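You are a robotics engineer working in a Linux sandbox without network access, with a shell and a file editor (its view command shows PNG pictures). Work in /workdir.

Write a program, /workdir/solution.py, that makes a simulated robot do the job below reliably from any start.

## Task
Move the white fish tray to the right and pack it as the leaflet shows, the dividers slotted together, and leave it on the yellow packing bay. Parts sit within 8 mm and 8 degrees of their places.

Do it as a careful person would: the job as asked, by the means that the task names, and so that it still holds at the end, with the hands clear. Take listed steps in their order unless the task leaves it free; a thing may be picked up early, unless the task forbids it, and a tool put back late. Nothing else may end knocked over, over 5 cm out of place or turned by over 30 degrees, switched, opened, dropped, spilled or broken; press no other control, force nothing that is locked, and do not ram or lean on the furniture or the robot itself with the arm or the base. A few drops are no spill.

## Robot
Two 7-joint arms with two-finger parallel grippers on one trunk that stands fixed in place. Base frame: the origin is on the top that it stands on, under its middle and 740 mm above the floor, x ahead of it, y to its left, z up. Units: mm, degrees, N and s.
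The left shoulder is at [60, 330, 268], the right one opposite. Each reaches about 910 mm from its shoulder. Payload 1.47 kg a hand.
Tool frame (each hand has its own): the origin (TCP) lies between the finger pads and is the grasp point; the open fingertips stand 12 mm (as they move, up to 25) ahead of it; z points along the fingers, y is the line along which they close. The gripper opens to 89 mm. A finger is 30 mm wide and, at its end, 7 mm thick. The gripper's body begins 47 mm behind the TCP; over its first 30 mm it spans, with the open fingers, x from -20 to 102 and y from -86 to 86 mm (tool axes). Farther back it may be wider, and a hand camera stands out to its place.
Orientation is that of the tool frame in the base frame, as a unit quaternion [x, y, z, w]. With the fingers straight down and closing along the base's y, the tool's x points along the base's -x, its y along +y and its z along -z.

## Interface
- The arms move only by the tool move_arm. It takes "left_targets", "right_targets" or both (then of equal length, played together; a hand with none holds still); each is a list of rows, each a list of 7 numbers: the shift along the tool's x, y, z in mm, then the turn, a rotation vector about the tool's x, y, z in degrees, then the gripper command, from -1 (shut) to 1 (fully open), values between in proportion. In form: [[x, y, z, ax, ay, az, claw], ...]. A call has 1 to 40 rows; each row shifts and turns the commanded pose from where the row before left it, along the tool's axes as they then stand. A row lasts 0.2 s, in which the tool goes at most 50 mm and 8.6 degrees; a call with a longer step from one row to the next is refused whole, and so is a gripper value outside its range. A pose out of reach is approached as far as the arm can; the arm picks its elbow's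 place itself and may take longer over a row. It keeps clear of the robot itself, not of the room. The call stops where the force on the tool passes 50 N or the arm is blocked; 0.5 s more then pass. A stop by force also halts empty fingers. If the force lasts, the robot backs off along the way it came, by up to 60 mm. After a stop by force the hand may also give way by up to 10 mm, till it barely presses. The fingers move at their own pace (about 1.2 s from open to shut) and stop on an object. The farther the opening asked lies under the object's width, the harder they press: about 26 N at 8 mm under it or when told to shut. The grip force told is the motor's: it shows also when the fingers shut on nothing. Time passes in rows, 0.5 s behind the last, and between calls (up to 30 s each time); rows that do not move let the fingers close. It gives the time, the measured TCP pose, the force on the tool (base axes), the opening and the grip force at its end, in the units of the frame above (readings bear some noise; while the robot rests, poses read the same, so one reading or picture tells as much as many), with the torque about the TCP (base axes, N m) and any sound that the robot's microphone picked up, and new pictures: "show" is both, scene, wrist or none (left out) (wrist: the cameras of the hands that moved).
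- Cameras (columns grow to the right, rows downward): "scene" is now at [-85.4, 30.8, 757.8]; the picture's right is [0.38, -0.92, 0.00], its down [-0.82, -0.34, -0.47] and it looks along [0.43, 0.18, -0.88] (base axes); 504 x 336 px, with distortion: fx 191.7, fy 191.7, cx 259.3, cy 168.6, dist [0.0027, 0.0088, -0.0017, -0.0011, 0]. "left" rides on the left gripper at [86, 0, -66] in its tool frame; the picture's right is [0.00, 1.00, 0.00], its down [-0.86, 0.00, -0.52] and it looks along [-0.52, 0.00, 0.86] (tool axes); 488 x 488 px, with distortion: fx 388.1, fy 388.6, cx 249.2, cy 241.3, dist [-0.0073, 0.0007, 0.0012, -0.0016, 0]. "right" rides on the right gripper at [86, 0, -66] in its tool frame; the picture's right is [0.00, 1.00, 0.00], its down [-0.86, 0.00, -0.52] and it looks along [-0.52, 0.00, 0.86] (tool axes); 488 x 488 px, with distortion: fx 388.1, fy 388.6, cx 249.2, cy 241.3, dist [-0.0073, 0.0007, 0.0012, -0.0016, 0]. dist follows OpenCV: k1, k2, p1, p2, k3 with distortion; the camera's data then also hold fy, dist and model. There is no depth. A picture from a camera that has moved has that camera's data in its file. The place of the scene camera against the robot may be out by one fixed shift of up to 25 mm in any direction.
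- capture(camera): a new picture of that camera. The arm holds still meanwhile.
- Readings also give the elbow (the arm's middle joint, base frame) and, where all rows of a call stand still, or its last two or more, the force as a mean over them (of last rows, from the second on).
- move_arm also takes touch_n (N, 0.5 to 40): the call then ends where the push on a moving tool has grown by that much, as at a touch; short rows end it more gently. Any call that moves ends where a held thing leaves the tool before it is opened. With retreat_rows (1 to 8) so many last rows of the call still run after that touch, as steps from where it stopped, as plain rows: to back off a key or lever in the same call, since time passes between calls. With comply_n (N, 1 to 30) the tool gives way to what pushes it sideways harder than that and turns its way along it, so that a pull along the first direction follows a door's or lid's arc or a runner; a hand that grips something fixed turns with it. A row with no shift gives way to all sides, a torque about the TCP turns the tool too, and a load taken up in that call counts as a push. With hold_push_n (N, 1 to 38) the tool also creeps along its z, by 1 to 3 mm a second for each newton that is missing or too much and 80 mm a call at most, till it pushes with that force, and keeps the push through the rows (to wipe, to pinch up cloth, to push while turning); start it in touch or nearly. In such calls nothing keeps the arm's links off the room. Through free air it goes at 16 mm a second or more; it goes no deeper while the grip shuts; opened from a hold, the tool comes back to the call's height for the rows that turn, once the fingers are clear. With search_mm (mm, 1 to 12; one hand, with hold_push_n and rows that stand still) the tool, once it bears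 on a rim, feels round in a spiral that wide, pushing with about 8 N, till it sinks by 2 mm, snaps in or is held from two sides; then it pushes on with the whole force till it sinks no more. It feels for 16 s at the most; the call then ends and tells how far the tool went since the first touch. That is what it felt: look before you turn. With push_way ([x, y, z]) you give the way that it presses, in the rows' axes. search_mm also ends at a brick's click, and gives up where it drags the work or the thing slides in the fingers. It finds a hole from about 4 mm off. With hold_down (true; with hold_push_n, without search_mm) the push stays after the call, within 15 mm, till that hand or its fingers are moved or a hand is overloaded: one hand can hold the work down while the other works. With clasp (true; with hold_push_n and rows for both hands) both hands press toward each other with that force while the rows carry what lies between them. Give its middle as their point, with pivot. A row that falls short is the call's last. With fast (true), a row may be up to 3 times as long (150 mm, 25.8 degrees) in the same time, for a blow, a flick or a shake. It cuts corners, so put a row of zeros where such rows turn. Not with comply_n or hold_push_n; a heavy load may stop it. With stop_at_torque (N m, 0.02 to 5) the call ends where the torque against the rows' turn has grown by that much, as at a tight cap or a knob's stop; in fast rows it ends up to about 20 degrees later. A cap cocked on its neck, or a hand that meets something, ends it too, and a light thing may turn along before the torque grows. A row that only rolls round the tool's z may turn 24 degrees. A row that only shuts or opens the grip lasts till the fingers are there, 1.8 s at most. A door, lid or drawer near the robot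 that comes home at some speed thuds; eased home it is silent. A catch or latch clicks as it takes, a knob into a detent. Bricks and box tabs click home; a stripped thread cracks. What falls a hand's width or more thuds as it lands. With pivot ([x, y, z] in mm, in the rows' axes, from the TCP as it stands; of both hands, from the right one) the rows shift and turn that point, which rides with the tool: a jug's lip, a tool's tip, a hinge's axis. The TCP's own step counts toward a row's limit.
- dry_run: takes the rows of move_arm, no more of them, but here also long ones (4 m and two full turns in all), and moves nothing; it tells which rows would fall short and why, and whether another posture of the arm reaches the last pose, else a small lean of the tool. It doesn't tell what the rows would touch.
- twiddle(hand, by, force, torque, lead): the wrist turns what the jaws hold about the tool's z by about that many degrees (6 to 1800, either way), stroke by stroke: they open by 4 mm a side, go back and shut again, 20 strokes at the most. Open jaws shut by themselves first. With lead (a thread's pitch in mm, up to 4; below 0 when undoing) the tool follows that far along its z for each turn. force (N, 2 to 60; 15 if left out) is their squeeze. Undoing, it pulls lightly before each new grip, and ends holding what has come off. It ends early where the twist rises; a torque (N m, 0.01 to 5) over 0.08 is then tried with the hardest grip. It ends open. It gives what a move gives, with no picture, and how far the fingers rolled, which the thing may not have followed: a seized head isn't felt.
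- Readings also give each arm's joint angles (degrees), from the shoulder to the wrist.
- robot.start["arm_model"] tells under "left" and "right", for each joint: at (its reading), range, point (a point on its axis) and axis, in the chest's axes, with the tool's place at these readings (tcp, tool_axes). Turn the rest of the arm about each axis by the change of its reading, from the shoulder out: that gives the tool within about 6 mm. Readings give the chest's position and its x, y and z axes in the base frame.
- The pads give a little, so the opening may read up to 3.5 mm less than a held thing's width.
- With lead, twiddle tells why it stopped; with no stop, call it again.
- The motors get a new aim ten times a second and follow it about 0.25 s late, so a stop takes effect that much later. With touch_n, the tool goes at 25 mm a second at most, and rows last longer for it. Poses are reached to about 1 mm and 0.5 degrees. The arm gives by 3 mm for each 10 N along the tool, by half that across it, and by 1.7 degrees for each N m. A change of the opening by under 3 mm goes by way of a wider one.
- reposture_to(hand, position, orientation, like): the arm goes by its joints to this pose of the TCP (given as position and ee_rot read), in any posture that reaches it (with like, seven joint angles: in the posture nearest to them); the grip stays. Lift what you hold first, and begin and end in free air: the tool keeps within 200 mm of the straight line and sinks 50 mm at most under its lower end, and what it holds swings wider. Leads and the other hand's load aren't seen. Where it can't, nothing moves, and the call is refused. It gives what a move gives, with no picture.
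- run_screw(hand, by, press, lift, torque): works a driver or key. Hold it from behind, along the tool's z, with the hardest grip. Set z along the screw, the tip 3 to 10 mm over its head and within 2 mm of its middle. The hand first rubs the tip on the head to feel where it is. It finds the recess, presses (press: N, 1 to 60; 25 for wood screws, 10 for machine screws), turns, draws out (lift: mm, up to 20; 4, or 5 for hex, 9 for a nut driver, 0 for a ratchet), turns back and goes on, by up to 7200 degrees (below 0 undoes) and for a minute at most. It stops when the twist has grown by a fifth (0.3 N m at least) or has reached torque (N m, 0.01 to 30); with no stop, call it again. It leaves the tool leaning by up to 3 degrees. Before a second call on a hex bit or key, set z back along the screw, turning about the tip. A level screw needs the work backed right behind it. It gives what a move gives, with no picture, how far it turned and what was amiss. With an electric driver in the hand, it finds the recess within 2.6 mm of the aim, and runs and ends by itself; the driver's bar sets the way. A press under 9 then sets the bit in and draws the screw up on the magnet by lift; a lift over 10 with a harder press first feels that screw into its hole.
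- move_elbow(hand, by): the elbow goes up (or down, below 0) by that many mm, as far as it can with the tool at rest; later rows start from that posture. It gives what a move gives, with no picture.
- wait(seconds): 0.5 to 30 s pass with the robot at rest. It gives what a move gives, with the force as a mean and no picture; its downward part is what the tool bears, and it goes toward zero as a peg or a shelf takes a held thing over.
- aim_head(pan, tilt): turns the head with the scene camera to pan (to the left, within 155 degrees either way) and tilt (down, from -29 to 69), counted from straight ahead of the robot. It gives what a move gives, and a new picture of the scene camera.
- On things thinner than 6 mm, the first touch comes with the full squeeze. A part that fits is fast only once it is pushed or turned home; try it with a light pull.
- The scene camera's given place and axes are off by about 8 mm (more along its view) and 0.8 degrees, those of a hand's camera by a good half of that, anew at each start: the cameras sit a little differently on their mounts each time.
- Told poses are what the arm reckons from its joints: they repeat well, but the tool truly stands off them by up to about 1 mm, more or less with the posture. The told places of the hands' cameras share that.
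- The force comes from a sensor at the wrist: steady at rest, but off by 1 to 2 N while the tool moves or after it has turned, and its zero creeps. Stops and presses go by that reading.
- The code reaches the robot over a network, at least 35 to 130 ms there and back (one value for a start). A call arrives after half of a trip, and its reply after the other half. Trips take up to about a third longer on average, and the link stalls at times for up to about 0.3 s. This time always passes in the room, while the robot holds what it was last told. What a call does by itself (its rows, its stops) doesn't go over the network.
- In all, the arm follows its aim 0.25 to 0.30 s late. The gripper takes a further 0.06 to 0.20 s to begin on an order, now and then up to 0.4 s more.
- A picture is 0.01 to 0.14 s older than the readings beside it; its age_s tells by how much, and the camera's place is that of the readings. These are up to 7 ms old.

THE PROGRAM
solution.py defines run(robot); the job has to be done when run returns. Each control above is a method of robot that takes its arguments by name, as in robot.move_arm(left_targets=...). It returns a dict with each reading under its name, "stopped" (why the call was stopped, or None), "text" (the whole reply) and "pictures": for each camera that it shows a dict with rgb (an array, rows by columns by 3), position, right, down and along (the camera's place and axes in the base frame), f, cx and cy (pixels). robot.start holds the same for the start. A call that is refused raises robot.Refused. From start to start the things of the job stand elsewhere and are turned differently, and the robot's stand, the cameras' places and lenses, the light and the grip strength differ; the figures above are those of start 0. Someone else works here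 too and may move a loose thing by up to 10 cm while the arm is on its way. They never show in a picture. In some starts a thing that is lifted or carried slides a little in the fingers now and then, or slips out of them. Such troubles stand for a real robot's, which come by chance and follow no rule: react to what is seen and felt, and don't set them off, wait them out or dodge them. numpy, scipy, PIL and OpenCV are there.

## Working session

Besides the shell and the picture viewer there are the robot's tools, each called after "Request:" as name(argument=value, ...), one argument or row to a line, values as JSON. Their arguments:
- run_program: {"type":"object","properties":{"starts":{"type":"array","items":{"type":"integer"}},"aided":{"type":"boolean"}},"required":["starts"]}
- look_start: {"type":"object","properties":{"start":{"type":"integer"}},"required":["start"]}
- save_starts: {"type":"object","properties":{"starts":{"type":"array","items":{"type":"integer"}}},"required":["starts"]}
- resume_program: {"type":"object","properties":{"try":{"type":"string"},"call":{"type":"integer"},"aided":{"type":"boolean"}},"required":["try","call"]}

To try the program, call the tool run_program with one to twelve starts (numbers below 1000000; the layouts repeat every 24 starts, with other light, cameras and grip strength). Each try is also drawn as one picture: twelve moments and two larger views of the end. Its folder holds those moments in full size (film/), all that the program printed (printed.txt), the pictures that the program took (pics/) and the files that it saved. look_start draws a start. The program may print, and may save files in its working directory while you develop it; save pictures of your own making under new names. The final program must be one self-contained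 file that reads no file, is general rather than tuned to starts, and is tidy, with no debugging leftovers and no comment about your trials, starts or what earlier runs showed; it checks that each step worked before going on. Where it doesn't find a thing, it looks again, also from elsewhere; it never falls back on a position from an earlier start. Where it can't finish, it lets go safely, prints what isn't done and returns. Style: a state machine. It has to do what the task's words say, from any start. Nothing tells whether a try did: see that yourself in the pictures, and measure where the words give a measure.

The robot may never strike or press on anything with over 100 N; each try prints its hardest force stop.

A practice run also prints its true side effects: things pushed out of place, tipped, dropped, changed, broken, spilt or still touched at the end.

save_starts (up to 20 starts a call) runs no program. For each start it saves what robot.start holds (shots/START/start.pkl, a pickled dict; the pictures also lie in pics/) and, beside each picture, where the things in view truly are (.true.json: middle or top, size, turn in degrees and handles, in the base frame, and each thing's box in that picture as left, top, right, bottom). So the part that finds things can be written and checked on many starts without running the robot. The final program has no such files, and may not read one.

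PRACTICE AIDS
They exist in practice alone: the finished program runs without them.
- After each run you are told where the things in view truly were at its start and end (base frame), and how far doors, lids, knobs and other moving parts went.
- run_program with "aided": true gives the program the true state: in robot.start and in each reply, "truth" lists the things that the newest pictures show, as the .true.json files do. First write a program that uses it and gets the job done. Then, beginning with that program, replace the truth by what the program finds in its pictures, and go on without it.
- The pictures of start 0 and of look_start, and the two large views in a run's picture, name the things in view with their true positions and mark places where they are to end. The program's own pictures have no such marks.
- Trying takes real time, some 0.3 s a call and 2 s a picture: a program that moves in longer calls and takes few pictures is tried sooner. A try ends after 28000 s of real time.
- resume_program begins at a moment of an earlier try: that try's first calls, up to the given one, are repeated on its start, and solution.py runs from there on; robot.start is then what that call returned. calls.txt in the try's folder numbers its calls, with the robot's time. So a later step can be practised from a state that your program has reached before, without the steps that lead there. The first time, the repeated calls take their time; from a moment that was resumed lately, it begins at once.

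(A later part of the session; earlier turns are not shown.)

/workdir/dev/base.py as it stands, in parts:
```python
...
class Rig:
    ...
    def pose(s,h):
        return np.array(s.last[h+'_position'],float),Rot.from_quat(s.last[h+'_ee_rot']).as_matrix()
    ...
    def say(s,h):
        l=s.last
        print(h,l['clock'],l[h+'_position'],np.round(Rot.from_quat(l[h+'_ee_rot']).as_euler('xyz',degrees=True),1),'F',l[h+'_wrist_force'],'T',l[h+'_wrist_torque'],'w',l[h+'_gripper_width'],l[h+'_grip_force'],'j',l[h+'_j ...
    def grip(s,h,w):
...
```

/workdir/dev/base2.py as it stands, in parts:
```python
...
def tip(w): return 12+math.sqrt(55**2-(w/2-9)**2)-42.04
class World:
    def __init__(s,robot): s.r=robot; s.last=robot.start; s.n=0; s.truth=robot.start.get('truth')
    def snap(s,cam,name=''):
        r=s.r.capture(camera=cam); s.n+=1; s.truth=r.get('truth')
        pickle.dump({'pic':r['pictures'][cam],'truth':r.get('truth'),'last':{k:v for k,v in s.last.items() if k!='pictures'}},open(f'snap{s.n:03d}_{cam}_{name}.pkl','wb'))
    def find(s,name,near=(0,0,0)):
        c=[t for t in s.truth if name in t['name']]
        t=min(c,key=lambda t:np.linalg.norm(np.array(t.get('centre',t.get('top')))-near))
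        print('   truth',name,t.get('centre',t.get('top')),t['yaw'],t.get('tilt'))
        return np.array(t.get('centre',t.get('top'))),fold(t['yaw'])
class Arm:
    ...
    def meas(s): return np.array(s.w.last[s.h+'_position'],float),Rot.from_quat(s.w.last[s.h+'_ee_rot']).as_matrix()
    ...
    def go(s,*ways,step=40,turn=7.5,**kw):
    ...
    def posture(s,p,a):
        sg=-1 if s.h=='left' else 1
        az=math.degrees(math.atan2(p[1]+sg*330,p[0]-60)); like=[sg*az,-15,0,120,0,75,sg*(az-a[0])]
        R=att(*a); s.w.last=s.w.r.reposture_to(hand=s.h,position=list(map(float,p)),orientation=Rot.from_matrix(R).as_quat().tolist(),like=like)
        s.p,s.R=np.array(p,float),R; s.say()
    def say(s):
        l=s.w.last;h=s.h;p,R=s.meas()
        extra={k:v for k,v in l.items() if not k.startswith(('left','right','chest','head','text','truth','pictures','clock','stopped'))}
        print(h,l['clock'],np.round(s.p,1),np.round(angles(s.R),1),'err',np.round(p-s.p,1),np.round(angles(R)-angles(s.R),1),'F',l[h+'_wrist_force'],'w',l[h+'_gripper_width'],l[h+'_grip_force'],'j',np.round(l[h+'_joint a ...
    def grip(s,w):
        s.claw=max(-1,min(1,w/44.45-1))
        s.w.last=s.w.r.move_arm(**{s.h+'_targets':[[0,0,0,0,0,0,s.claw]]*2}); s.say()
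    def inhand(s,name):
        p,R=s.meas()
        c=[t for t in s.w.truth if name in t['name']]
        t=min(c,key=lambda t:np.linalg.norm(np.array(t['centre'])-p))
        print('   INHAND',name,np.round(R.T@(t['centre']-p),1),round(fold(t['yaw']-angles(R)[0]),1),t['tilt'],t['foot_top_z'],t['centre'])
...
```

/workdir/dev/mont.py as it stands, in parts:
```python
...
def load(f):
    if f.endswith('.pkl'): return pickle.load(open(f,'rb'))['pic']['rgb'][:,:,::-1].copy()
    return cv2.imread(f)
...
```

View /workdir/pics/a.png

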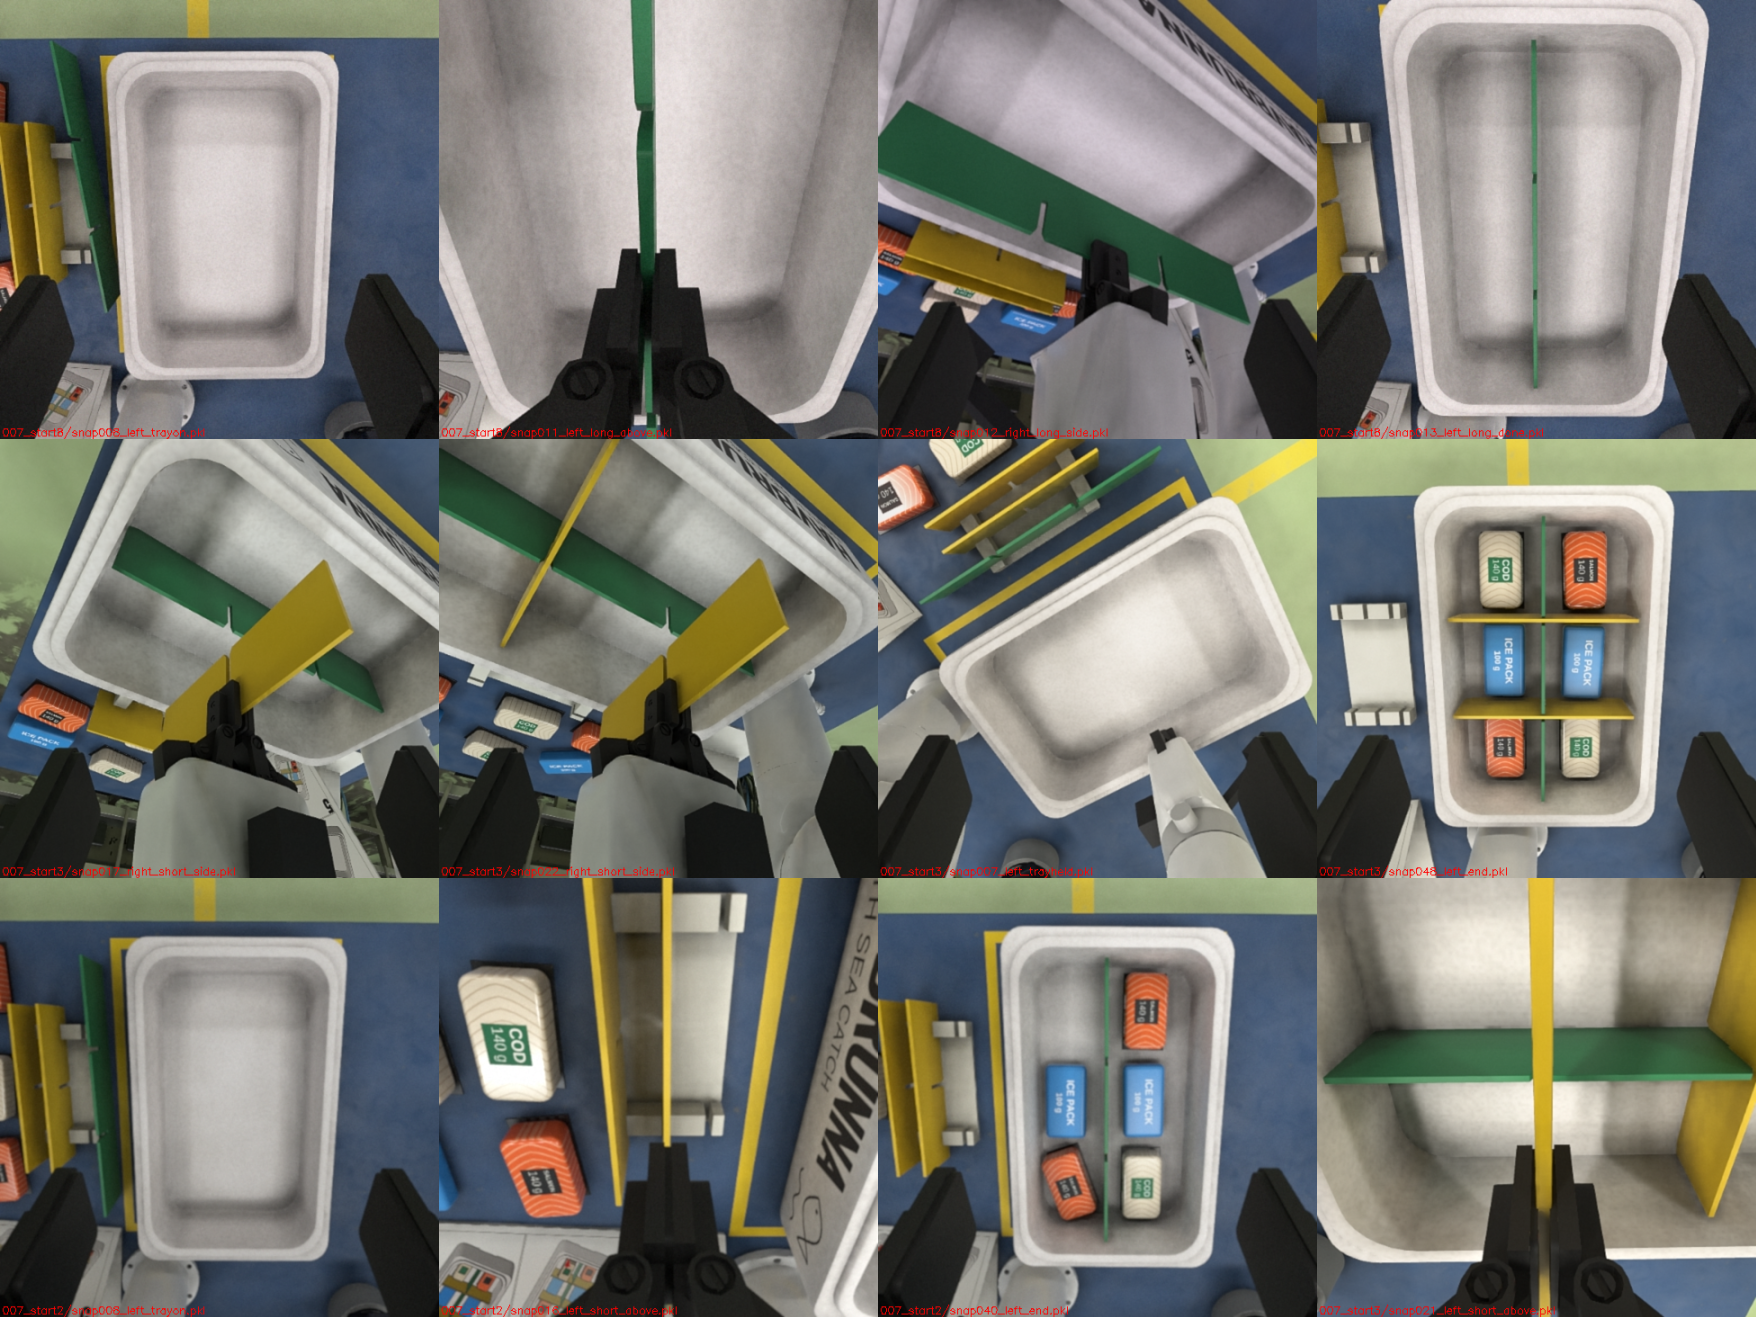

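```bash
cd /workdir && cat > dev/track.py <<'E'
import pickle,glob,sys
for d in sys.argv[2:]:
    print('==',d); last=None
    for f in sorted(glob.glob(d+'/snap*.pkl')):
        s=pickle.load(open(f,'rb'))
        t=[(t['centre'],t['yaw'],t['tilt']) for t in s['truth'] if sys.argv[1] in t['name']]
        if t and t!=last: print(f.split('/')[-1][4:-4],s['last']['clock'],t); last=t
E
python3 dev/track.py tray runs/007_start{8,11,14,2} | cut -c1-100 | head -48; f(){ sed 's/  */ /g; s/\. / /g; s/the commanded pose.*//; s/stopped in //; s/the force on the tool changed by as much as was asked/touch/' runs/007_start$1/printed.txt; }; f 11 | awk '$2>104 && $2<135' | cut -c1-170
```

```text
== runs/007_start8
001_left_leaflet 4.6 [([262.0, -82.0, 55.0], -179.0, 0)]
007_left_trayheld 38.7 [([381.0, 215.0, 66.0], -180.0, 1)]
008_left_trayon 49.0 [([366.0, 225.0, 55.0], -180.0, 0)]
011_left_long_above 60.5 [([367.0, 225.0, 55.0], 180.0, 0)]
018_left_short_done 106.3 [([370.0, 231.0, 55.0], -179.0, 0)]
023_left_short_done 134.6 [([368.0, 238.0, 55.0], -179.0, 0)]
026_left_ice_above 148.2 [([392.0, 112.0, 55.0], -155.0, 0)]
027_left_ice_released 151.5 [([394.0, 107.0, 55.0], -155.0, 0)]
031_left_ice_released 171.8 [([397.0, 104.0, 55.0], -156.0, 0)]
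== runs/007_start11
001_left_leaflet 4.6 [([332.0, -31.0, 55.0], -177.0, 0)]
007_left_trayheld 37.5 [([341.0, 266.0, 68.0], 180.0, 1)]
008_left_trayon 47.9 [([340.0, 266.0, 55.0], 179.0, 0)]
018_left_short_done 108.6 [([340.0, 267.0, 55.0], 179.0, 0)]
023_left_short_done 139.9 [([339.0, 271.0, 55.0], 178.0, 0)]
026_left_ice_above 155.5 [([419.0, 88.0, 55.0], -164.0, 0)]
027_left_ice_released 159.2 [([420.0, 85.0, 55.0], -163.0, 0)]
047_left_cod_released 270.9 [([420.0, 84.0, 55.0], -163.0, 0)]
== runs/007_start14
001_left_leaflet 4.7 [([320.0, -47.0, 55.0], 161.0, 0)]
007_left_trayheld 38.1 [([381.0, 216.0, 64.0], -180.0, 0)]
008_left_trayon 48.9 [([366.0, 226.0, 55.0], 180.0, 0)]
018_left_short_done 110.5 [([369.0, 233.0, 55.0], -179.0, 0)]
023_left_short_done 140.1 [([367.0, 238.0, 55.0], -179.0, 0)]
026_left_ice_above 156.1 [([391.0, 94.0, 55.0], -156.0, 0)]
027_left_ice_released 159.8 [([390.0, 95.0, 55.0], -156.0, 0)]
031_left_ice_released 181.3 [([391.0, 93.0, 55.0], -156.0, 0)]
034_left_salmon_above 197.9 [([391.0, 92.0, 55.0], -156.0, 0)]
045_left_cod_above 251.2 [([403.0, 75.0, 55.0], -150.0, 0)]
== runs/007_start2
001_left_leaflet 5.8 [([290.0, -37.0, 55.0], 163.0, 0)]
007_left_trayheld 40.5 [([376.0, 216.0, 67.0], -180.0, 0)]
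008_left_trayon 51.2 [([365.0, 226.0, 55.0], 180.0, 0)]
011_left_long_above 63.6 [([366.0, 227.0, 55.0], 180.0, 0)]
020_left_ice_released 115.3 [([366.0, 226.0, 55.0], 180.0, 0)]
024_left_ice_released 138.5 [([367.0, 226.0, 55.0], 180.0, 0)]
left 105.4 [399.9 266.1 185.9] [89 -0 0.] err [ 0.1 -0.2 0.1] [-0.1 0.1 0.1] F [-0.1, 0.3, -0.8] w 24.0 0.1 j [-52 -40 56 143 35 66 70.] 
left 108.6 [390.7 266 317.5] [-0 15 0.] err [-0.2 0.4 -0.5] [ 0.2 0.2 -0.3] F [-0.5, -0.1, -1.0] w 89.0 0.1 j [-24 -46 26 141 21 68 -8.] 
left 111.0 [335 505 380.] [-0 25 0.] err [-0.1 -0.4 0.4] [ 0.1 -0 -0 ] F [0.0, 0.0, -0.1] w 89.0 0.0 j [-44 -46 0 136 18 71 -47.] 
left 113.9 [335 539 136.] [-0 -0 0.] err [-0.3 1.2 0.1] [-0.2 0.1 0 ] F [-0.4, -0.2, -0.3] w 25.9 0.0 j [-49 -16 11 150 4 46 -41.] 
left 115.6 [335 539 74.] [-0 -0 0.] err [ 0 -1 -0.6] [ 0.3 -0 -0.1] F [0.0, 0.4, -0.3] w 25.9 0.0 j [-49 -7 12 154 3 33 -39.] 
left 117.2 [335 539 74.] [-0 -0 0.] err [ 0 -1 -0.6] [ 0.2 0.1 -0 ] F [0.1, 0.6, -0.3] w 3.8 24.3 j [-49 -7 12 154 3 33 -39.] 
left 121.6 [283.6 269 188 ] [89 -0 0.] err [-0.7 0.8 1 ] [0 0.2 0.2] F [-0.3, -0.2, -0.8] w 3.8 25.1 j [-41 -71 44 159 41 87 63.] 
right 124.1 [350.2 173.9 296.4] [-55 -15 -0.] err [-0.3 0.8 -0 ] [-0.1 -0 -0.1] F [0.4, 0.4, -0.1] w 89.0 0.0 j [ 29 18 31 88 5 70 112.] 
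right 127.4 [ 420 -150 300.] [-40 -0 0.] err [ 1.1 -0.4 0.5] [ 0.1 0.3 -0 ] F [0.5, -0.1, 0.2] w 89.0 0.0 j [ 10 -15 15 120 4 74 63.] 
left 128.9 [283.6 269 168 ] [89 -0 0.] err [0.4 0.2 9 ] [ 0 -0.4 0.1] F [0.1, -0.1, -1.0] w 3.8 24.7 j [-40 -70 46 161 43 85 63.] 
left 130.1 [283.6 269 164 ] [89 -0 0.] err [ 0.2 -0.3 2.1] [-0.1 1 -0.2] F [-0.3, -1.7, 4.4] w 3.8 24.8 j [-39 -71 48 162 44 83 64.] 
left 133.1 [283.6 269 84 ] [89 -0 0.] err [-0.2 -0.5 61.9] [-0.2 -0.1 -0.2] F [0.0, -0.3, 1.0] w 3.8 24.3 j [-23 -57 39 166 35 68 75.] 
left 134.6 [283.6 269 84 ] [89 -0 0.] err [-0.1 -0.3 61.9] [-0.1 -0.8 -0 ] F [0.5, -0.2, -0.1] w 24.0 0.0 j [-23 -57 38 166 35 68 74.] 
```

```bash
cd /workdir && f(){ sed 's/  */ /g; s/\. / /g; s/the commanded pose.*//; s/stopped in //; s/the force on the tool changed by as much as was asked/touch/' runs/007_start$1/printed.txt; }; f 8 | awk '$2+0>90{p=1} $2+0>108{exit} p' | cut -c1-150; f 14 | awk '$2+0>98{p=1} $2+0>112{exit} p' | cut -c1-150; grep -h -B3 -m1 "hardest" runs/007_start{0,8}/printed.txt | sed 's/  */ /g' | cut -c1-200; f 2 | grep -E "^right" | awk '{print $2,$(NF-9),$(NF-10)}' | tr '\n' ';'
```

```text
right 92.8 [490 129.9 296.4] [-55 -15 -0.] err [ 0.4 -0.2 -0.5] [ 0.1 0.2 -0 ] F [1.8, -0.9, 0.2] w 88.7 0.0 j [ 26 32 24 66 2 81 101.] {'stops so far
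right 95.4 [ 420 -150 300.] [-40 -0 0.] err [-1.5 -0.8 -0.2] [-0.2 -0.2 0.2] F [0.3, -0.3, 0.1] w 88.7 0.0 j [ 9 -16 15 121 4 74 63.] {'stops so far':
 INHAND short [-0.7 0.5 32.4] -0.2 0 [122.0, 193.0] [424.0, 225.0, 157.0]
STOP row 5 (left hand): touch; 
left 96.9 [423.4 225 168 ] [90 -0 0.] err [0.4 1.1 9.2] [ 0.2 -0 -0.2] F [0.3, 0.3, 0.7] w 4.1 25.9 j [-33 -21 47 140 18 56 92.] {'stops so far': '1, 
left 98.0 [423.4 225 164 ] [90 -0 0.] err [ 0.8 -2.1 3.2] [-0.3 0.6 0.1] F [-0.4, -2.0, 5.3] w 4.1 25.4 j [-34 -19 49 140 17 54 93.] {'stops so far': 
STOP row 8 (left hand): touch; 
left 100.3 [423.4 225 84 ] [90 -0 0.] err [-0.1 1 66.4] [ 0.2 -0.2 -0.1] F [-0.5, -1.3, 2.8] w 4.1 25.2 j [-34 -17 49 142 17 50 93.] {'stops so far': 
left 101.7 [423.4 225 84 ] [90 -0 0.] err [-0.6 0.9 65.4] [ 0.2 -0.6 0.2] F [-0.1, 0.1, 0.4] w 24.1 0.0 j [-34 -17 48 142 18 50 92.] {'stops so far': 
left 103.1 [422.8 225.9 219.4] [90 -0 0.] err [-0.5 0.5 0.5] [ 0.1 -0.2 0 ] F [-0.1, -0.2, -0.1] w 24.1 0.1 j [-32 -24 43 135 18 64 90.] {'stops so fa
left 106.3 [416.7 225 317.5] [-0 15 0.] err [ 0.7 0.3 -0.3] [-0.3 0.1 0.3] F [0.5, 0.2, 0.4] w 88.7 0.0 j [ -9 -35 22 136 10 63 7.] {'stops so far': '
 truth short [422.0, 231.0, 116.0] -90.0 18
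 truth long [368.0, 235.0, 56.0] -178.0 6
left 107.9 [385 455 380.] [-0 25 0.] err [-0.3 0.8 -0.4] [-0.2 -0 -0.1] F [0.5, -0.1, 0.7] w 88.7 0.0 j [-26 -43 -2 136 11 65 -30.] {'stops so far': '
 truth short [385.0, 489.0, 41.0] -180.0 0
right 99.3 [ 420 -150 300.] [-40 -0 0.] err [-0.9 -0.4 -1.7] [-0.2 -0.3 0 ] F [0.2, 0.2, -0.6] w 88.7 0.0 j [ 5 -16 19 121 5 74 62.] 
 INHAND short [ 0.1 0.3 33.2] -0.4 0 [118.0, 189.0] [424.0, 227.0, 154.0]
STOP row 4 (left hand): touch; 
left 100.7 [425.4 227 168 ] [90 -0 0.] err [0.3 0.1 9.7] [-0 0.1 -0.1] F [0.1, -0.2, 0.0] w 4.1 25.8 j [-34 -20 47 140 18 56 91.] 
left 102.0 [425.4 227 164 ] [90 -0 0.] err [-0.3 -1.5 2.7] [-0.1 1 -0.3] F [0.0, -1.9, 4.9] w 4.1 25.7 j [-34 -19 49 140 17 54 93.] 
STOP row 9 (left hand): touch; 
left 104.4 [425.4 227 84 ] [90 -0 0.] err [-0.3 0.5 64.3] [ 0.1 -0.5 0.2] F [-0.3, -0.3, 1.6] w 4.1 25.2 j [-34 -16 49 142 17 50 92.] 
left 105.8 [425.4 227 84 ] [90 -0 0.] err [-0.7 1.4 63.8] [ 0.1 -0.8 0 ] F [0.0, 0.0, -0.2] w 24.1 0.0 j [-34 -17 48 143 18 50 92.] 
left 107.2 [424.7 228.4 217.8] [90 -0 0.] err [0.3 0.1 0.1] [ 0.2 -0.3 0.2] F [-0.1, 0.2, -0.3] w 24.1 0.0 j [-32 -23 43 135 18 64 90.] 
left 110.5 [416.7 226 317.5] [-0 15 0.] err [-0.1 0.3 -0.3] [-0 -0.2 -0.1] F [-0.4, -0.5, 0.6] w 88.7 0.1 j [ -9 -36 22 136 11 63 7.] 
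 truth short [425.0, 241.0, 100.0] -89.0 26
 truth long [367.0, 233.0, 56.0] -178.0 0
left 51.3 [336. 452. 130.] [ 3. -0. 0.] err [-0.7 -0.3 0. ] [-0. -0.1 0.2] F [1.8, 1.6, 4.4] w 26.4 0.0 j [-46. -27. 23. 158. 14. 48. -31.] 
 truth long [336.0, 452.0, 35.0] -177.0 0
left 53.0 [336. 452. 68.] [ 3. -0. 0.] err [1.9 1.9 4.9] [-0.1 0.2 -0.7] F [-0.5, 1.7, 16.8] w 26.7 1.8 j [-46. -16. 24. 161. 13. 34. -31.] 
left 54.1 [336. 452. 68.] [ 3. -0. 0.] err [1.8 2.1 3.7] [-0.3 0.1 -1. ] F [1.6, 2.2, 7.1] w 12.0 0.5 j [-46. -15. 24. 161. 13. 34. -31.] {'stops so far': '1, the hardest at 50 N'}
--
left 53.3 [416. 398. 130.] [ 7. -0. 0.] err [0.4 0. 0.2] [-0.1 -0.1 -0.1] F [1.4, 0.5, 2.0] w 26.7 0.0 j [-26. -12. 16. 147. 5. 45. -8.] 
 truth long [416.0, 398.0, 35.0] -173.0 0
left 54.9 [416. 398. 68.] [ 7. -0. 0.] err [1.7 1.8 4.1] [ 0.3 0.4 -0.7] F [-1.0, 1.9, 11.7] w 26.7 0.7 j [-27. -3. 16. 150. 3. 33. -6.] 
left 56.2 [416. 398. 68.] [ 7. -0. 0.] err [1.8 1.5 3.9] [ 0.2 0.5 -0.8] F [0.8, 1.2, 3.4] w 8.7 0.0 j [-27. -4. 16. 150. 4. 32. -7.] {'stops so far': '1, the hardest at 50 N'}
7.2 0.1 88.9;11.2 0.0 88.9;30.2 0.1 88.9;32.0 0.0 88.9;34.4 27.8 22.9;40.5 28.2 21.1;42.6 27.6 21.1;44.5 0.0 70.4;45.7 0.1 70.4;48.7 0.1 88.9;66.5 0.0 88.9;69.1 0.1 88.9;
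```

```bash
cd /workdir && awk '$2>=37.9 && $2<=38.3' runs/007_start0/calls.txt; awk '($2>=51&&$2<=51.5)||($2>=141&&$2<=144)||($2>=180&&$2<=186)' runs/007_start2/calls.txt; printf 'def run(robot):\n    robot.wait(seconds=0.5)\n' > solution.py; for s in 0 2 3 8 11 14; do grep -A0 "INHAND \(ice\|salmon\|cod\)" runs/007_start$s/printed.txt | sed 's/  */ /g; s/INHAND//' | awk -F']' '{printf "%s]%s |", $1, substr($2,1,8)}' ; echo; done
```

```text
19 38.0 s move_arm
20 38.1 s capture
25 51.2 s move_arm
26 51.3 s capture
79 142.7 s reposture_to
80 142.8 s capture
100 180.7 s move_arm
101 181.5 s move_arm
102 182.8 s move_arm
103 182.9 s capture
104 184.2 s move_arm
  ice [-1.8 -0.2 22. ] 0.0 0 [ |--] |  ice [-1.2 0.1 40.6] -0.1 0  |--] |  ice [-0.3 0.2 21.5] 0.4 0 [ |--] |  ice [ 0.6 0.5 42.8] -0.1 0  |--] |  salmon [ 0.9 0.6 24.7] 0.0 1 [ |--] |  salmon [ 1.1 0.4 36.6] 0.0 0 [ |--] |  salmon [ 2. 0.5 25.9] -0.1 0  |--] |  salmon [ 7.2 -0.8 42.1] 0.0 0 [ |--] |  cod [-0.4 -0.1 24.7] 0.3 0 [ |--] |  cod [ 0.2 0.5 38.4] -1.2 0  |--] |  cod [ 3.4 0.1 25.6] 0.5 0 [ |--] |  cod [ 8.2 -0.3 39.6] -0.8 0  |
  ice [ 0.5 0.8 22.4] 0.2 0 [ |--] |  ice [ 0.7 -0.8 41.7] 1.2 0 [ |--] |  ice [-0.3 -0.2 20.6] 0.1 0 [ |--] |  ice [-0.3 -0.6 94.4] -1.0 0  |--] |  salmon [ 0.5 0.3 24.1] 0.1 0 [ |--] |  salmon [ 0.2 -0.2 36.5] -0.9 0  |--] |  salmon [ 3.4 -0.3 24.9] 0.1 0 [ |--] |  salmon [ 26.6 3.7 113.3] 19.0 0  |--] |  cod [ -0.8 -19. 151.3] -3.4 0  |--] |  cod [ 4.3 0.2 29.4] -0.1 1  |--] |  cod [ 6.7 -0.1 40. ] -0.1 0  |
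  ice [-0.2 -0. 22.4] 0.7 0 [ |--] |  ice [-0.5 0.5 40.6] -0.9 0  |--] |  ice [ 1.2 -0.6 21.5] 0.3 0 [ |--] |  ice [ 1.8 0.1 42.1] 0.3 0 [ |--] |  salmon [-0.3 -0.3 25.4] 0.1 1 [ |--] |  salmon [ 0.1 0.8 38. ] 1.9 0 [ |--] |  salmon [ 5.4 -0.4 29.8] 0.2 1 [ |--] |  salmon [ 7.8 0.1 42.7] -0.4 0  |--] |  cod [ 0.7 -0.2 25.5] 0.0 1 [ |--] |  cod [ 1.1 -0.5 39.5] 0.0 0 [ |--] |  cod [ 2.9 0.3 25.1] -0.1 0  |--] |  cod [ 7.2 -0.5 39.3] 0.9 0 [ |
  ice [ 0.1 1.3 22.6] 0.3 1 [ |--] |  ice [ 71.8 139. 103.3] 24.7 14 |--] |  ice [-0.6 0.9 20.4] -0.1 1  |--] |  ice [ 58.7 -8.9 133.5] 22.9 0  |--] |  salmon [ 0. 0.5 25.2] 0.1 0 [ |--] |  salmon [28.7 20. 69.7] 24.7 6  |--] |  salmon [ 2.4 0.4 25. ] -0.0 0  |--] |  salmon [ 7.2 -0.3 47.1] 6.0 0 [ |--] |  cod [-0.1 1.1 24.5] -0.1 0  |--] |  cod [-1.2 -0.7 27.4] -0.8 6  |--] |  cod [ 2.3 1.1 25.3] 0.2 0 [ |--] |  cod [ 2.4 -0.4 28. ] -0.2 7  |
  ice [-0.1 -0.4 22.3] -0.3 0  |--] |  ice [ 23.2 -131.8 135. ] -14.4 1 |--] |  ice [-0.8 0.6 20.7] 0.3 1 [ |--] |  ice [-1.5 34.4 48.3] -11.7 0 |--] |  salmon [ 0.2 0.7 25.2] 0.3 1 [ |--] |  salmon [-0.4 -0.2 28.8] -0.3 0  |--] |  salmon [ 2.3 -0.2 25.8] -0.2 1  |--] |  salmon [ 7.8 1. 46.3] 2.2 0 [ |--] |  cod [ 0.9 -0. 24.5] 0.6 0 [ |--] |  cod [ 4.9 1.8 39.1] -0.9 15 |--] |  cod [ 2.5 0.3 24.8] -0.1 1  |--] |  cod [16.1 3.3 76.1] 0.3 0 [ |
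  ice [ 0.1 -0.2 21.1] -0.1 1  |--] |  ice [-2. -1.7 98.4] 36.3 90 |--] |  ice [-0.2 0.2 22. ] -0.1 1  |--] |  ice [-0.6 -0.1 75.7] -0.9 0  |--] |  salmon [-0.3 -0.7 25.9] -0.2 1  |--] |  salmon [-1.1 -0.8 28.4] 0.7 0 [ |--] |  salmon [ 37.4 6.5 142.8] 7.2 0 [ |--] |  cod [-0.3 -0.5 25. ] 0.2 0 [ |--] |  cod [-0.9 -1.5 27.7] -0.1 6  |--] |  cod [ 3.6 0.2 25.4] 0.0 0 [ |--] |  cod [ 43.7 -83.3 131.3] -3.1 18 |
```

Request:
resume_program(
  try="007_start2",
  call=26,
)

```text
start 2: the program ran to its end; ended at 52 s after 1 calls; force stops 0; side effects: ft tray broken; picture: runs/008_start2/film.png
truly, at the start (base frame, mm): yellow packing bay top [365.0, 225.0, 0.0], turned 90.0 degrees; white fish tray middle [290.0, -37.0, 55.0], turned 163.0 degrees; long divider middle [380.0, 395.0, 35.0], turned -179.0 degrees; short divider middle [385.0, 455.0, 41.0], turned -180.0 degrees; short divider middle [385.0, 489.0, 41.0], turned -180.0 degrees; salmon portion middle [533.0, 555.0, 15.0], turned -178.0 degrees; cod portion middle [374.0, 650.0, 15.0], turned 179.0 degrees; small ice pack middle [508.0, 693.0, 12.0], turned 162.0 degrees; salmon portion middle [254.0, 562.0, 15.0], turned -175.0 degrees; cod portion middle [381.0, 563.0, 15.0], turned 177.0 degrees; small ice pack middle [257.0, 685.0, 12.0], turned 178.0 degrees; leaflet middle [69.0, 607.0, 133.0], turned 86.0 degrees
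truly, at the end (base frame, mm): yellow packing bay top [365.0, 225.0, 0.0], turned 90.0 degrees; white fish tray middle [365.0, 226.0, 55.0], turned 180.0 degrees; long divider middle [380.0, 395.0, 35.0], turned -179.0 degrees; short divider middle [385.0, 455.0, 41.0], turned -180.0 degrees; short divider middle [385.0, 489.0, 41.0], turned -180.0 degrees; salmon portion middle [533.0, 555.0, 15.0], turned -178.0 degrees; cod portion middle [374.0, 650.0, 15.0], turned 179.0 degrees; small ice pack middle [508.0, 693.0, 12.0], turned 162.0 degrees; salmon portion middle [254.0, 562.0, 15.0], turned -175.0 degrees; cod portion middle [381.0, 563.0, 15.0], turned 177.0 degrees; small ice pack middle [257.0, 685.0, 12.0], turned 178.0 degrees
```

Request:
resume_program(
  try="007_start2",
  call=18,
)

```text
start 2: the program ran to its end; ended at 36 s after 1 calls; force stops 0; side effects: ft tray broken; ft tray is still touched; picture: runs/009_start2/film.png
truly, at the start (base frame, mm): yellow packing bay top [365.0, 225.0, 0.0], turned 90.0 degrees; white fish tray middle [290.0, -37.0, 55.0], turned 163.0 degrees; long divider middle [380.0, 395.0, 35.0], turned -179.0 degrees; short divider middle [385.0, 455.0, 41.0], turned -180.0 degrees; short divider middle [385.0, 489.0, 41.0], turned -180.0 degrees; salmon portion middle [533.0, 555.0, 15.0], turned -178.0 degrees; cod portion middle [374.0, 650.0, 15.0], turned 179.0 degrees; small ice pack middle [508.0, 693.0, 12.0], turned 162.0 degrees; salmon portion middle [254.0, 562.0, 15.0], turned -175.0 degrees; cod portion middle [381.0, 563.0, 15.0], turned 177.0 degrees; small ice pack middle [257.0, 685.0, 12.0], turned 178.0 degrees; leaflet middle [69.0, 607.0, 133.0], turned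 86.0 degrees
truly, at the end (base frame, mm): yellow packing bay top [365.0, 225.0, 0.0], turned 90.0 degrees; white fish tray middle [290.0, -36.0, 55.0], turned 163.0 degrees; long divider middle [380.0, 395.0, 35.0], turned -179.0 degrees; short divider middle [385.0, 455.0, 41.0], turned -180.0 degrees; short divider middle [385.0, 489.0, 41.0], turned -180.0 degrees; salmon portion middle [533.0, 555.0, 15.0], turned -178.0 degrees; cod portion middle [374.0, 650.0, 15.0], turned 179.0 degrees; small ice pack middle [508.0, 693.0, 12.0], turned 162.0 degrees; salmon portion middle [254.0, 562.0, 15.0], turned -175.0 degrees; cod portion middle [381.0, 563.0, 15.0], turned 177.0 degrees; small ice pack middle [257.0, 685.0, 12.0], turned 178.0 degrees
```

```bash
cd /workdir && sed -n 15,23p runs/007_start2/calls.txt | tr '\n' ';'
```

```text
15 30.2 s move_arm;16 30.4 s capture;17 32.0 s move_arm;18 34.4 s move_arm;19 40.5 s move_arm;20 40.5 s capture;21 42.6 s move_arm;22 44.5 s move_arm;23 45.7 s move_arm;
```

```bash
cd /workdir && python3 - <<'E'
s=open('dev/base2.py').read()
s=s.replace("class World:","_log=open('log.txt','w')\n_print=print\ndef print(*a): _print(*a,file=_log,flush=True)\nclass World:")
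s=s.replace("'w',l[h+'_gripper_width']","'T',l[h+'_wrist_torque'],'w',l[h+'_gripper_width']")
open('dev/base2.py','w').write(s)
E
cat dev/base2.py > solution.py; cat >> solution.py <<'E'
def run(robot):
    w=World(robot); L=Arm(w,'left'); R=Arm(w,'right'); Z=np.array([0,0,1.])
    R.go(([*R.p[:2],88],None))
    for o in (30,22): R.grip(o)
    R.go(([356,-190,88],(9,)),([356,-20,88],(0,)),([356,150,88],(0,)),step=15,turn=3)
    w.snap('left'); R.inhand('tray')
    for x in range(344,320,-3):
        R.go(([x,150,88],(0,)),step=3)
        if abs(w.last['right_wrist_torque'][2])>0.9: break
    w.snap('left'); R.inhand('tray')
    R.go(([350,150,88],(0,)),step=5)
    L.posture([500,330,420],(0,20))
    for x in range(344,320,-3):
        R.go(([x,150,88],(0,)),step=3)
        if abs(w.last['right_wrist_torque'][2])>0.9: break
    w.snap('left'); R.inhand('tray')
    R.go((R.meas()[0]+[4,0,0],(0,)),step=3)
    R.grip(60); R.go((R.meas()[0]+100*Z,None))
    w.snap('left'); R.inhand('tray')
E
cat > dev/show.sh <<'E'
sed 's/  */ /g; s/\. / /g; s/the commanded pose.*//; s/stopped in //; s/the force on the tool changed by as much as was asked/touch/' $1
E
```

```text
(no output)
```

Request:
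resume_program(
  try="007_start0",
  call=17,
  aided=true,
)

```text
start 0: the program ran to its end; ended at 64 s after 29 calls; force stops 0; side effects: none; picture: runs/010_start0/film.png
truly, at the start (base frame, mm): yellow packing bay top [315.0, 275.0, 0.0], turned 90.0 degrees; white fish tray middle [318.0, -71.0, 55.0], turned -171.0 degrees; long divider middle [336.0, 452.0, 35.0], turned -177.0 degrees; short divider middle [335.0, 505.0, 41.0], turned -180.0 degrees; short divider middle [335.0, 539.0, 41.0], turned -180.0 degrees; salmon portion middle [475.0, 602.0, 15.0], turned 172.0 degrees; cod portion middle [322.0, 745.0, 15.0], turned -171.0 degrees; small ice pack middle [459.0, 733.0, 12.0], turned 160.0 degrees; cod portion middle [340.0, 609.0, 15.0], turned -168.0 degrees
truly, at the end (base frame, mm): yellow packing bay top [315.0, 275.0, 0.0], turned 90.0 degrees; white fish tray middle [337.0, 276.0, 55.0], turned 176.0 degrees; long divider middle [336.0, 452.0, 35.0], turned -177.0 degrees; short divider middle [335.0, 505.0, 41.0], turned -180.0 degrees; short divider middle [335.0, 539.0, 41.0], turned -180.0 degrees; salmon portion middle [475.0, 602.0, 15.0], turned 172.0 degrees; cod portion middle [322.0, 745.0, 15.0], turned -171.0 degrees; small ice pack middle [459.0, 733.0, 12.0], turned 160.0 degrees; salmon portion middle [177.0, 612.0, 15.0], turned -178.0 degrees; cod portion middle [340.0, 609.0, 15.0], turned -168.0 degrees; small ice pack middle [184.0, 740.0, 12.0], turned -176.0 degrees
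```

```bash
cd /workdir && sh dev/show.sh runs/010_start0/log.txt | sed 's/ j .*//' | cut -c1-170
```

```text
right 31.2 [ 338 -194.3 88 ] [ 9.1 0.1 -0.2] err [0.1 0.2 0.2] [-0 0.1 0.1] F [-0.9, 0.6, -0.2] T [-0.08, -0.16, 0.01] w 88.8 0.0
right 33.0 [ 338 -194.3 88 ] [ 9.1 0.1 -0.2] err [ 0 0.3 -0.3] [-0 0.1 -0 ] F [-1.2, 0.6, 0.1] T [-0.08, -0.19, 0.0] w 29.7 0.1
right 34.4 [ 338 -194.3 88 ] [ 9.1 0.1 -0.2] err [ 0 0.3 -0.3] [-0 0.1 -0 ] F [-1.0, 0.4, 0.1] T [-0.07, -0.18, -0.03] w 24.0 5.2
right 40.1 [356 150 88.] [-0 -0 0.] err [0.1 0.2 1.7] [-0.1 -0.1 -0.1] F [-1.0, 0.8, 0.1] T [-0.06, -0.18, -0.02] w 24.0 5.1
 INHAND tray [ -1.3 -125.9 33.5] 0.1 0 [0.0, 111.0] [355.0, 276.0, 56.0]
right 41.8 [344 150 88.] [-0 -0 0.] err [-0.1 -0.1 0 ] [-0.2 -0.1 0.1] F [-0.7, 0.4, 0.1] T [-0.01, -0.11, -0.02] w 24.0 5.3
right 42.5 [341 150 88.] [-0 -0 0.] err [0.6 0.1 0 ] [0.2 0.3 0.3] F [-0.9, 0.2, -0.5] T [-0.01, -0.16, -0.07] w 24.0 5.2
right 43.5 [338 150 88.] [-0 -0 0.] err [ 1.2 -0.7 0 ] [-0.2 -0 0.1] F [1.3, -0.5, -0.4] T [-0.14, -0.23, -0.15] w 24.0 5.0
right 44.5 [335 150 88.] [-0 -0 0.] err [ 1.1 -0.9 0.1] [-0.3 0.1 0 ] F [2.4, -1.6, 0.1] T [-0.14, -0.27, -0.2] w 24.3 5.9
right 45.5 [332 150 88.] [-0 -0 0.] err [ 1.3 -1 -0.4] [-0.1 0 -0.3] F [4.2, -2.7, 0.4] T [-0.16, -0.28, -0.25] w 24.9 7.5
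right 46.5 [329 150 88.] [-0 -0 0.] err [ 1 -1.4 -0.1] [-0 0.1 -0.3] F [5.3, -3.9, -0.5] T [-0.17, -0.3, -0.28] w 25.5 8.8
right 47.5 [326 150 88.] [-0 -0 0.] err [ 0.7 -0.5 0.1] [-0.2 0.2 -0.3] F [6.9, -5.2, -0.4] T [-0.15, -0.25, -0.3] w 26.1 8.9
right 48.5 [323 150 88.] [-0 -0 0.] err [ 1.1 -0.8 0.1] [-0.3 -0.1 0.1] F [7.3, -5.1, -1.1] T [-0.26, -0.39, -0.33] w 26.4 10.5
 INHAND tray [ 11.2 -124.8 33.3] -4.7 0 [0.0, 110.0] [336.0, 274.0, 55.0]
right 50.4 [350 150 88.] [-0 -0 0.] err [-6.8 4.8 0.6] [ 1.3 -0.5 0.7] F [-0.4, -0.2, -0.9] T [-0.16, -0.24, -0.1] w 24.0 4.9
left 52.2 [500 330 420.] [-0 20 0.] err [ 0.5 -0.1 0.6] [0 0 0.] F [1.6, 2.0, 4.5] T [-0.3, 0.47, -0.09] w 88.8 0.2
right 53.2 [344 150 88.] [-0 -0 0.] err [-0.8 0.4 0.1] [ 0.5 -0.2 0 ] F [-1.2, 0.4, -0.2] T [-0.04, -0.18, -0.01] w 23.7 4.8
right 54.0 [341 150 88.] [-0 -0 0.] err [ 0 -0.5 0.3] [-0.3 0.2 -0.2] F [-1.4, 0.6, -0.4] T [0.01, -0.2, 0.04] w 24.0 5.3
right 54.9 [338 150 88.] [-0 -0 0.] err [ 1.2 -0.3 0.1] [-0.1 0.1 0.2] F [0.8, -0.2, -0.4] T [-0.06, -0.17, -0.09] w 24.0 4.9
right 56.0 [335 150 88.] [-0 -0 0.] err [ 1.3 -1.9 0.3] [-0.2 -0.2 -0.1] F [2.3, -1.5, -0.4] T [-0.08, -0.23, -0.19] w 24.0 5.5
right 57.0 [332 150 88.] [-0 -0 0.] err [0.9 0.1 0.1] [-0.3 0.1 -0.3] F [3.4, -2.4, 1.6] T [-0.12, -0.26, -0.21] w 24.9 6.1
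right 57.9 [329 150 88.] [-0 -0 0.] err [ 1.8 -0.9 0.1] [-0.1 0.3 0 ] F [4.6, -3.0, 0.7] T [-0.16, -0.3, -0.25] w 25.2 7.7
right 58.9 [326 150 88.] [-0 -0 0.] err [ 0.7 -1.2 0 ] [-0 0.2 -0.1] F [5.8, -4.0, 0.6] T [-0.21, -0.35, -0.28] w 25.5 9.6
right 59.9 [323 150 88.] [-0 -0 0.] err [ 1.3 -0.5 0.1] [-0.1 -0 0.1] F [6.8, -5.0, 1.0] T [-0.25, -0.45, -0.31] w 26.1 10.0
 INHAND tray [ 11.5 -124.5 33.3] -4.9 0 [0.0, 110.0] [336.0, 274.0, 55.0]
right 60.9 [328.3 149.5 88.1] [-0 -0 0.] err [-3.7 1.5 0 ] [ 0.1 -0.1 0.1] F [3.3, -3.9, 2.6] T [-0.3, -0.43, -0.31] w 26.1 9.4
right 62.9 [328.3 149.5 88.1] [-0 -0 0.] err [-3.8 1.5 -0.2] [ 0.1 -0.1 0.1] F [-1.3, 0.7, -0.1] T [-0.1, -0.21, 0.0] w 60.3 0.1
right 64.1 [324.5 151 187.9] [ 0.1 -0.1 0.1] err [-2.5 2 -0.7] [ 0.7 -0.7 0.5] F [-1.0, 0.6, -0.3] T [-0.08, -0.17, 0.0] w 60.3 0.1
 INHAND tray [ 18.6 -121.4 133.2] -4.8 0 [0.0, 110.0] [337.0, 276.0, 55.0]
```

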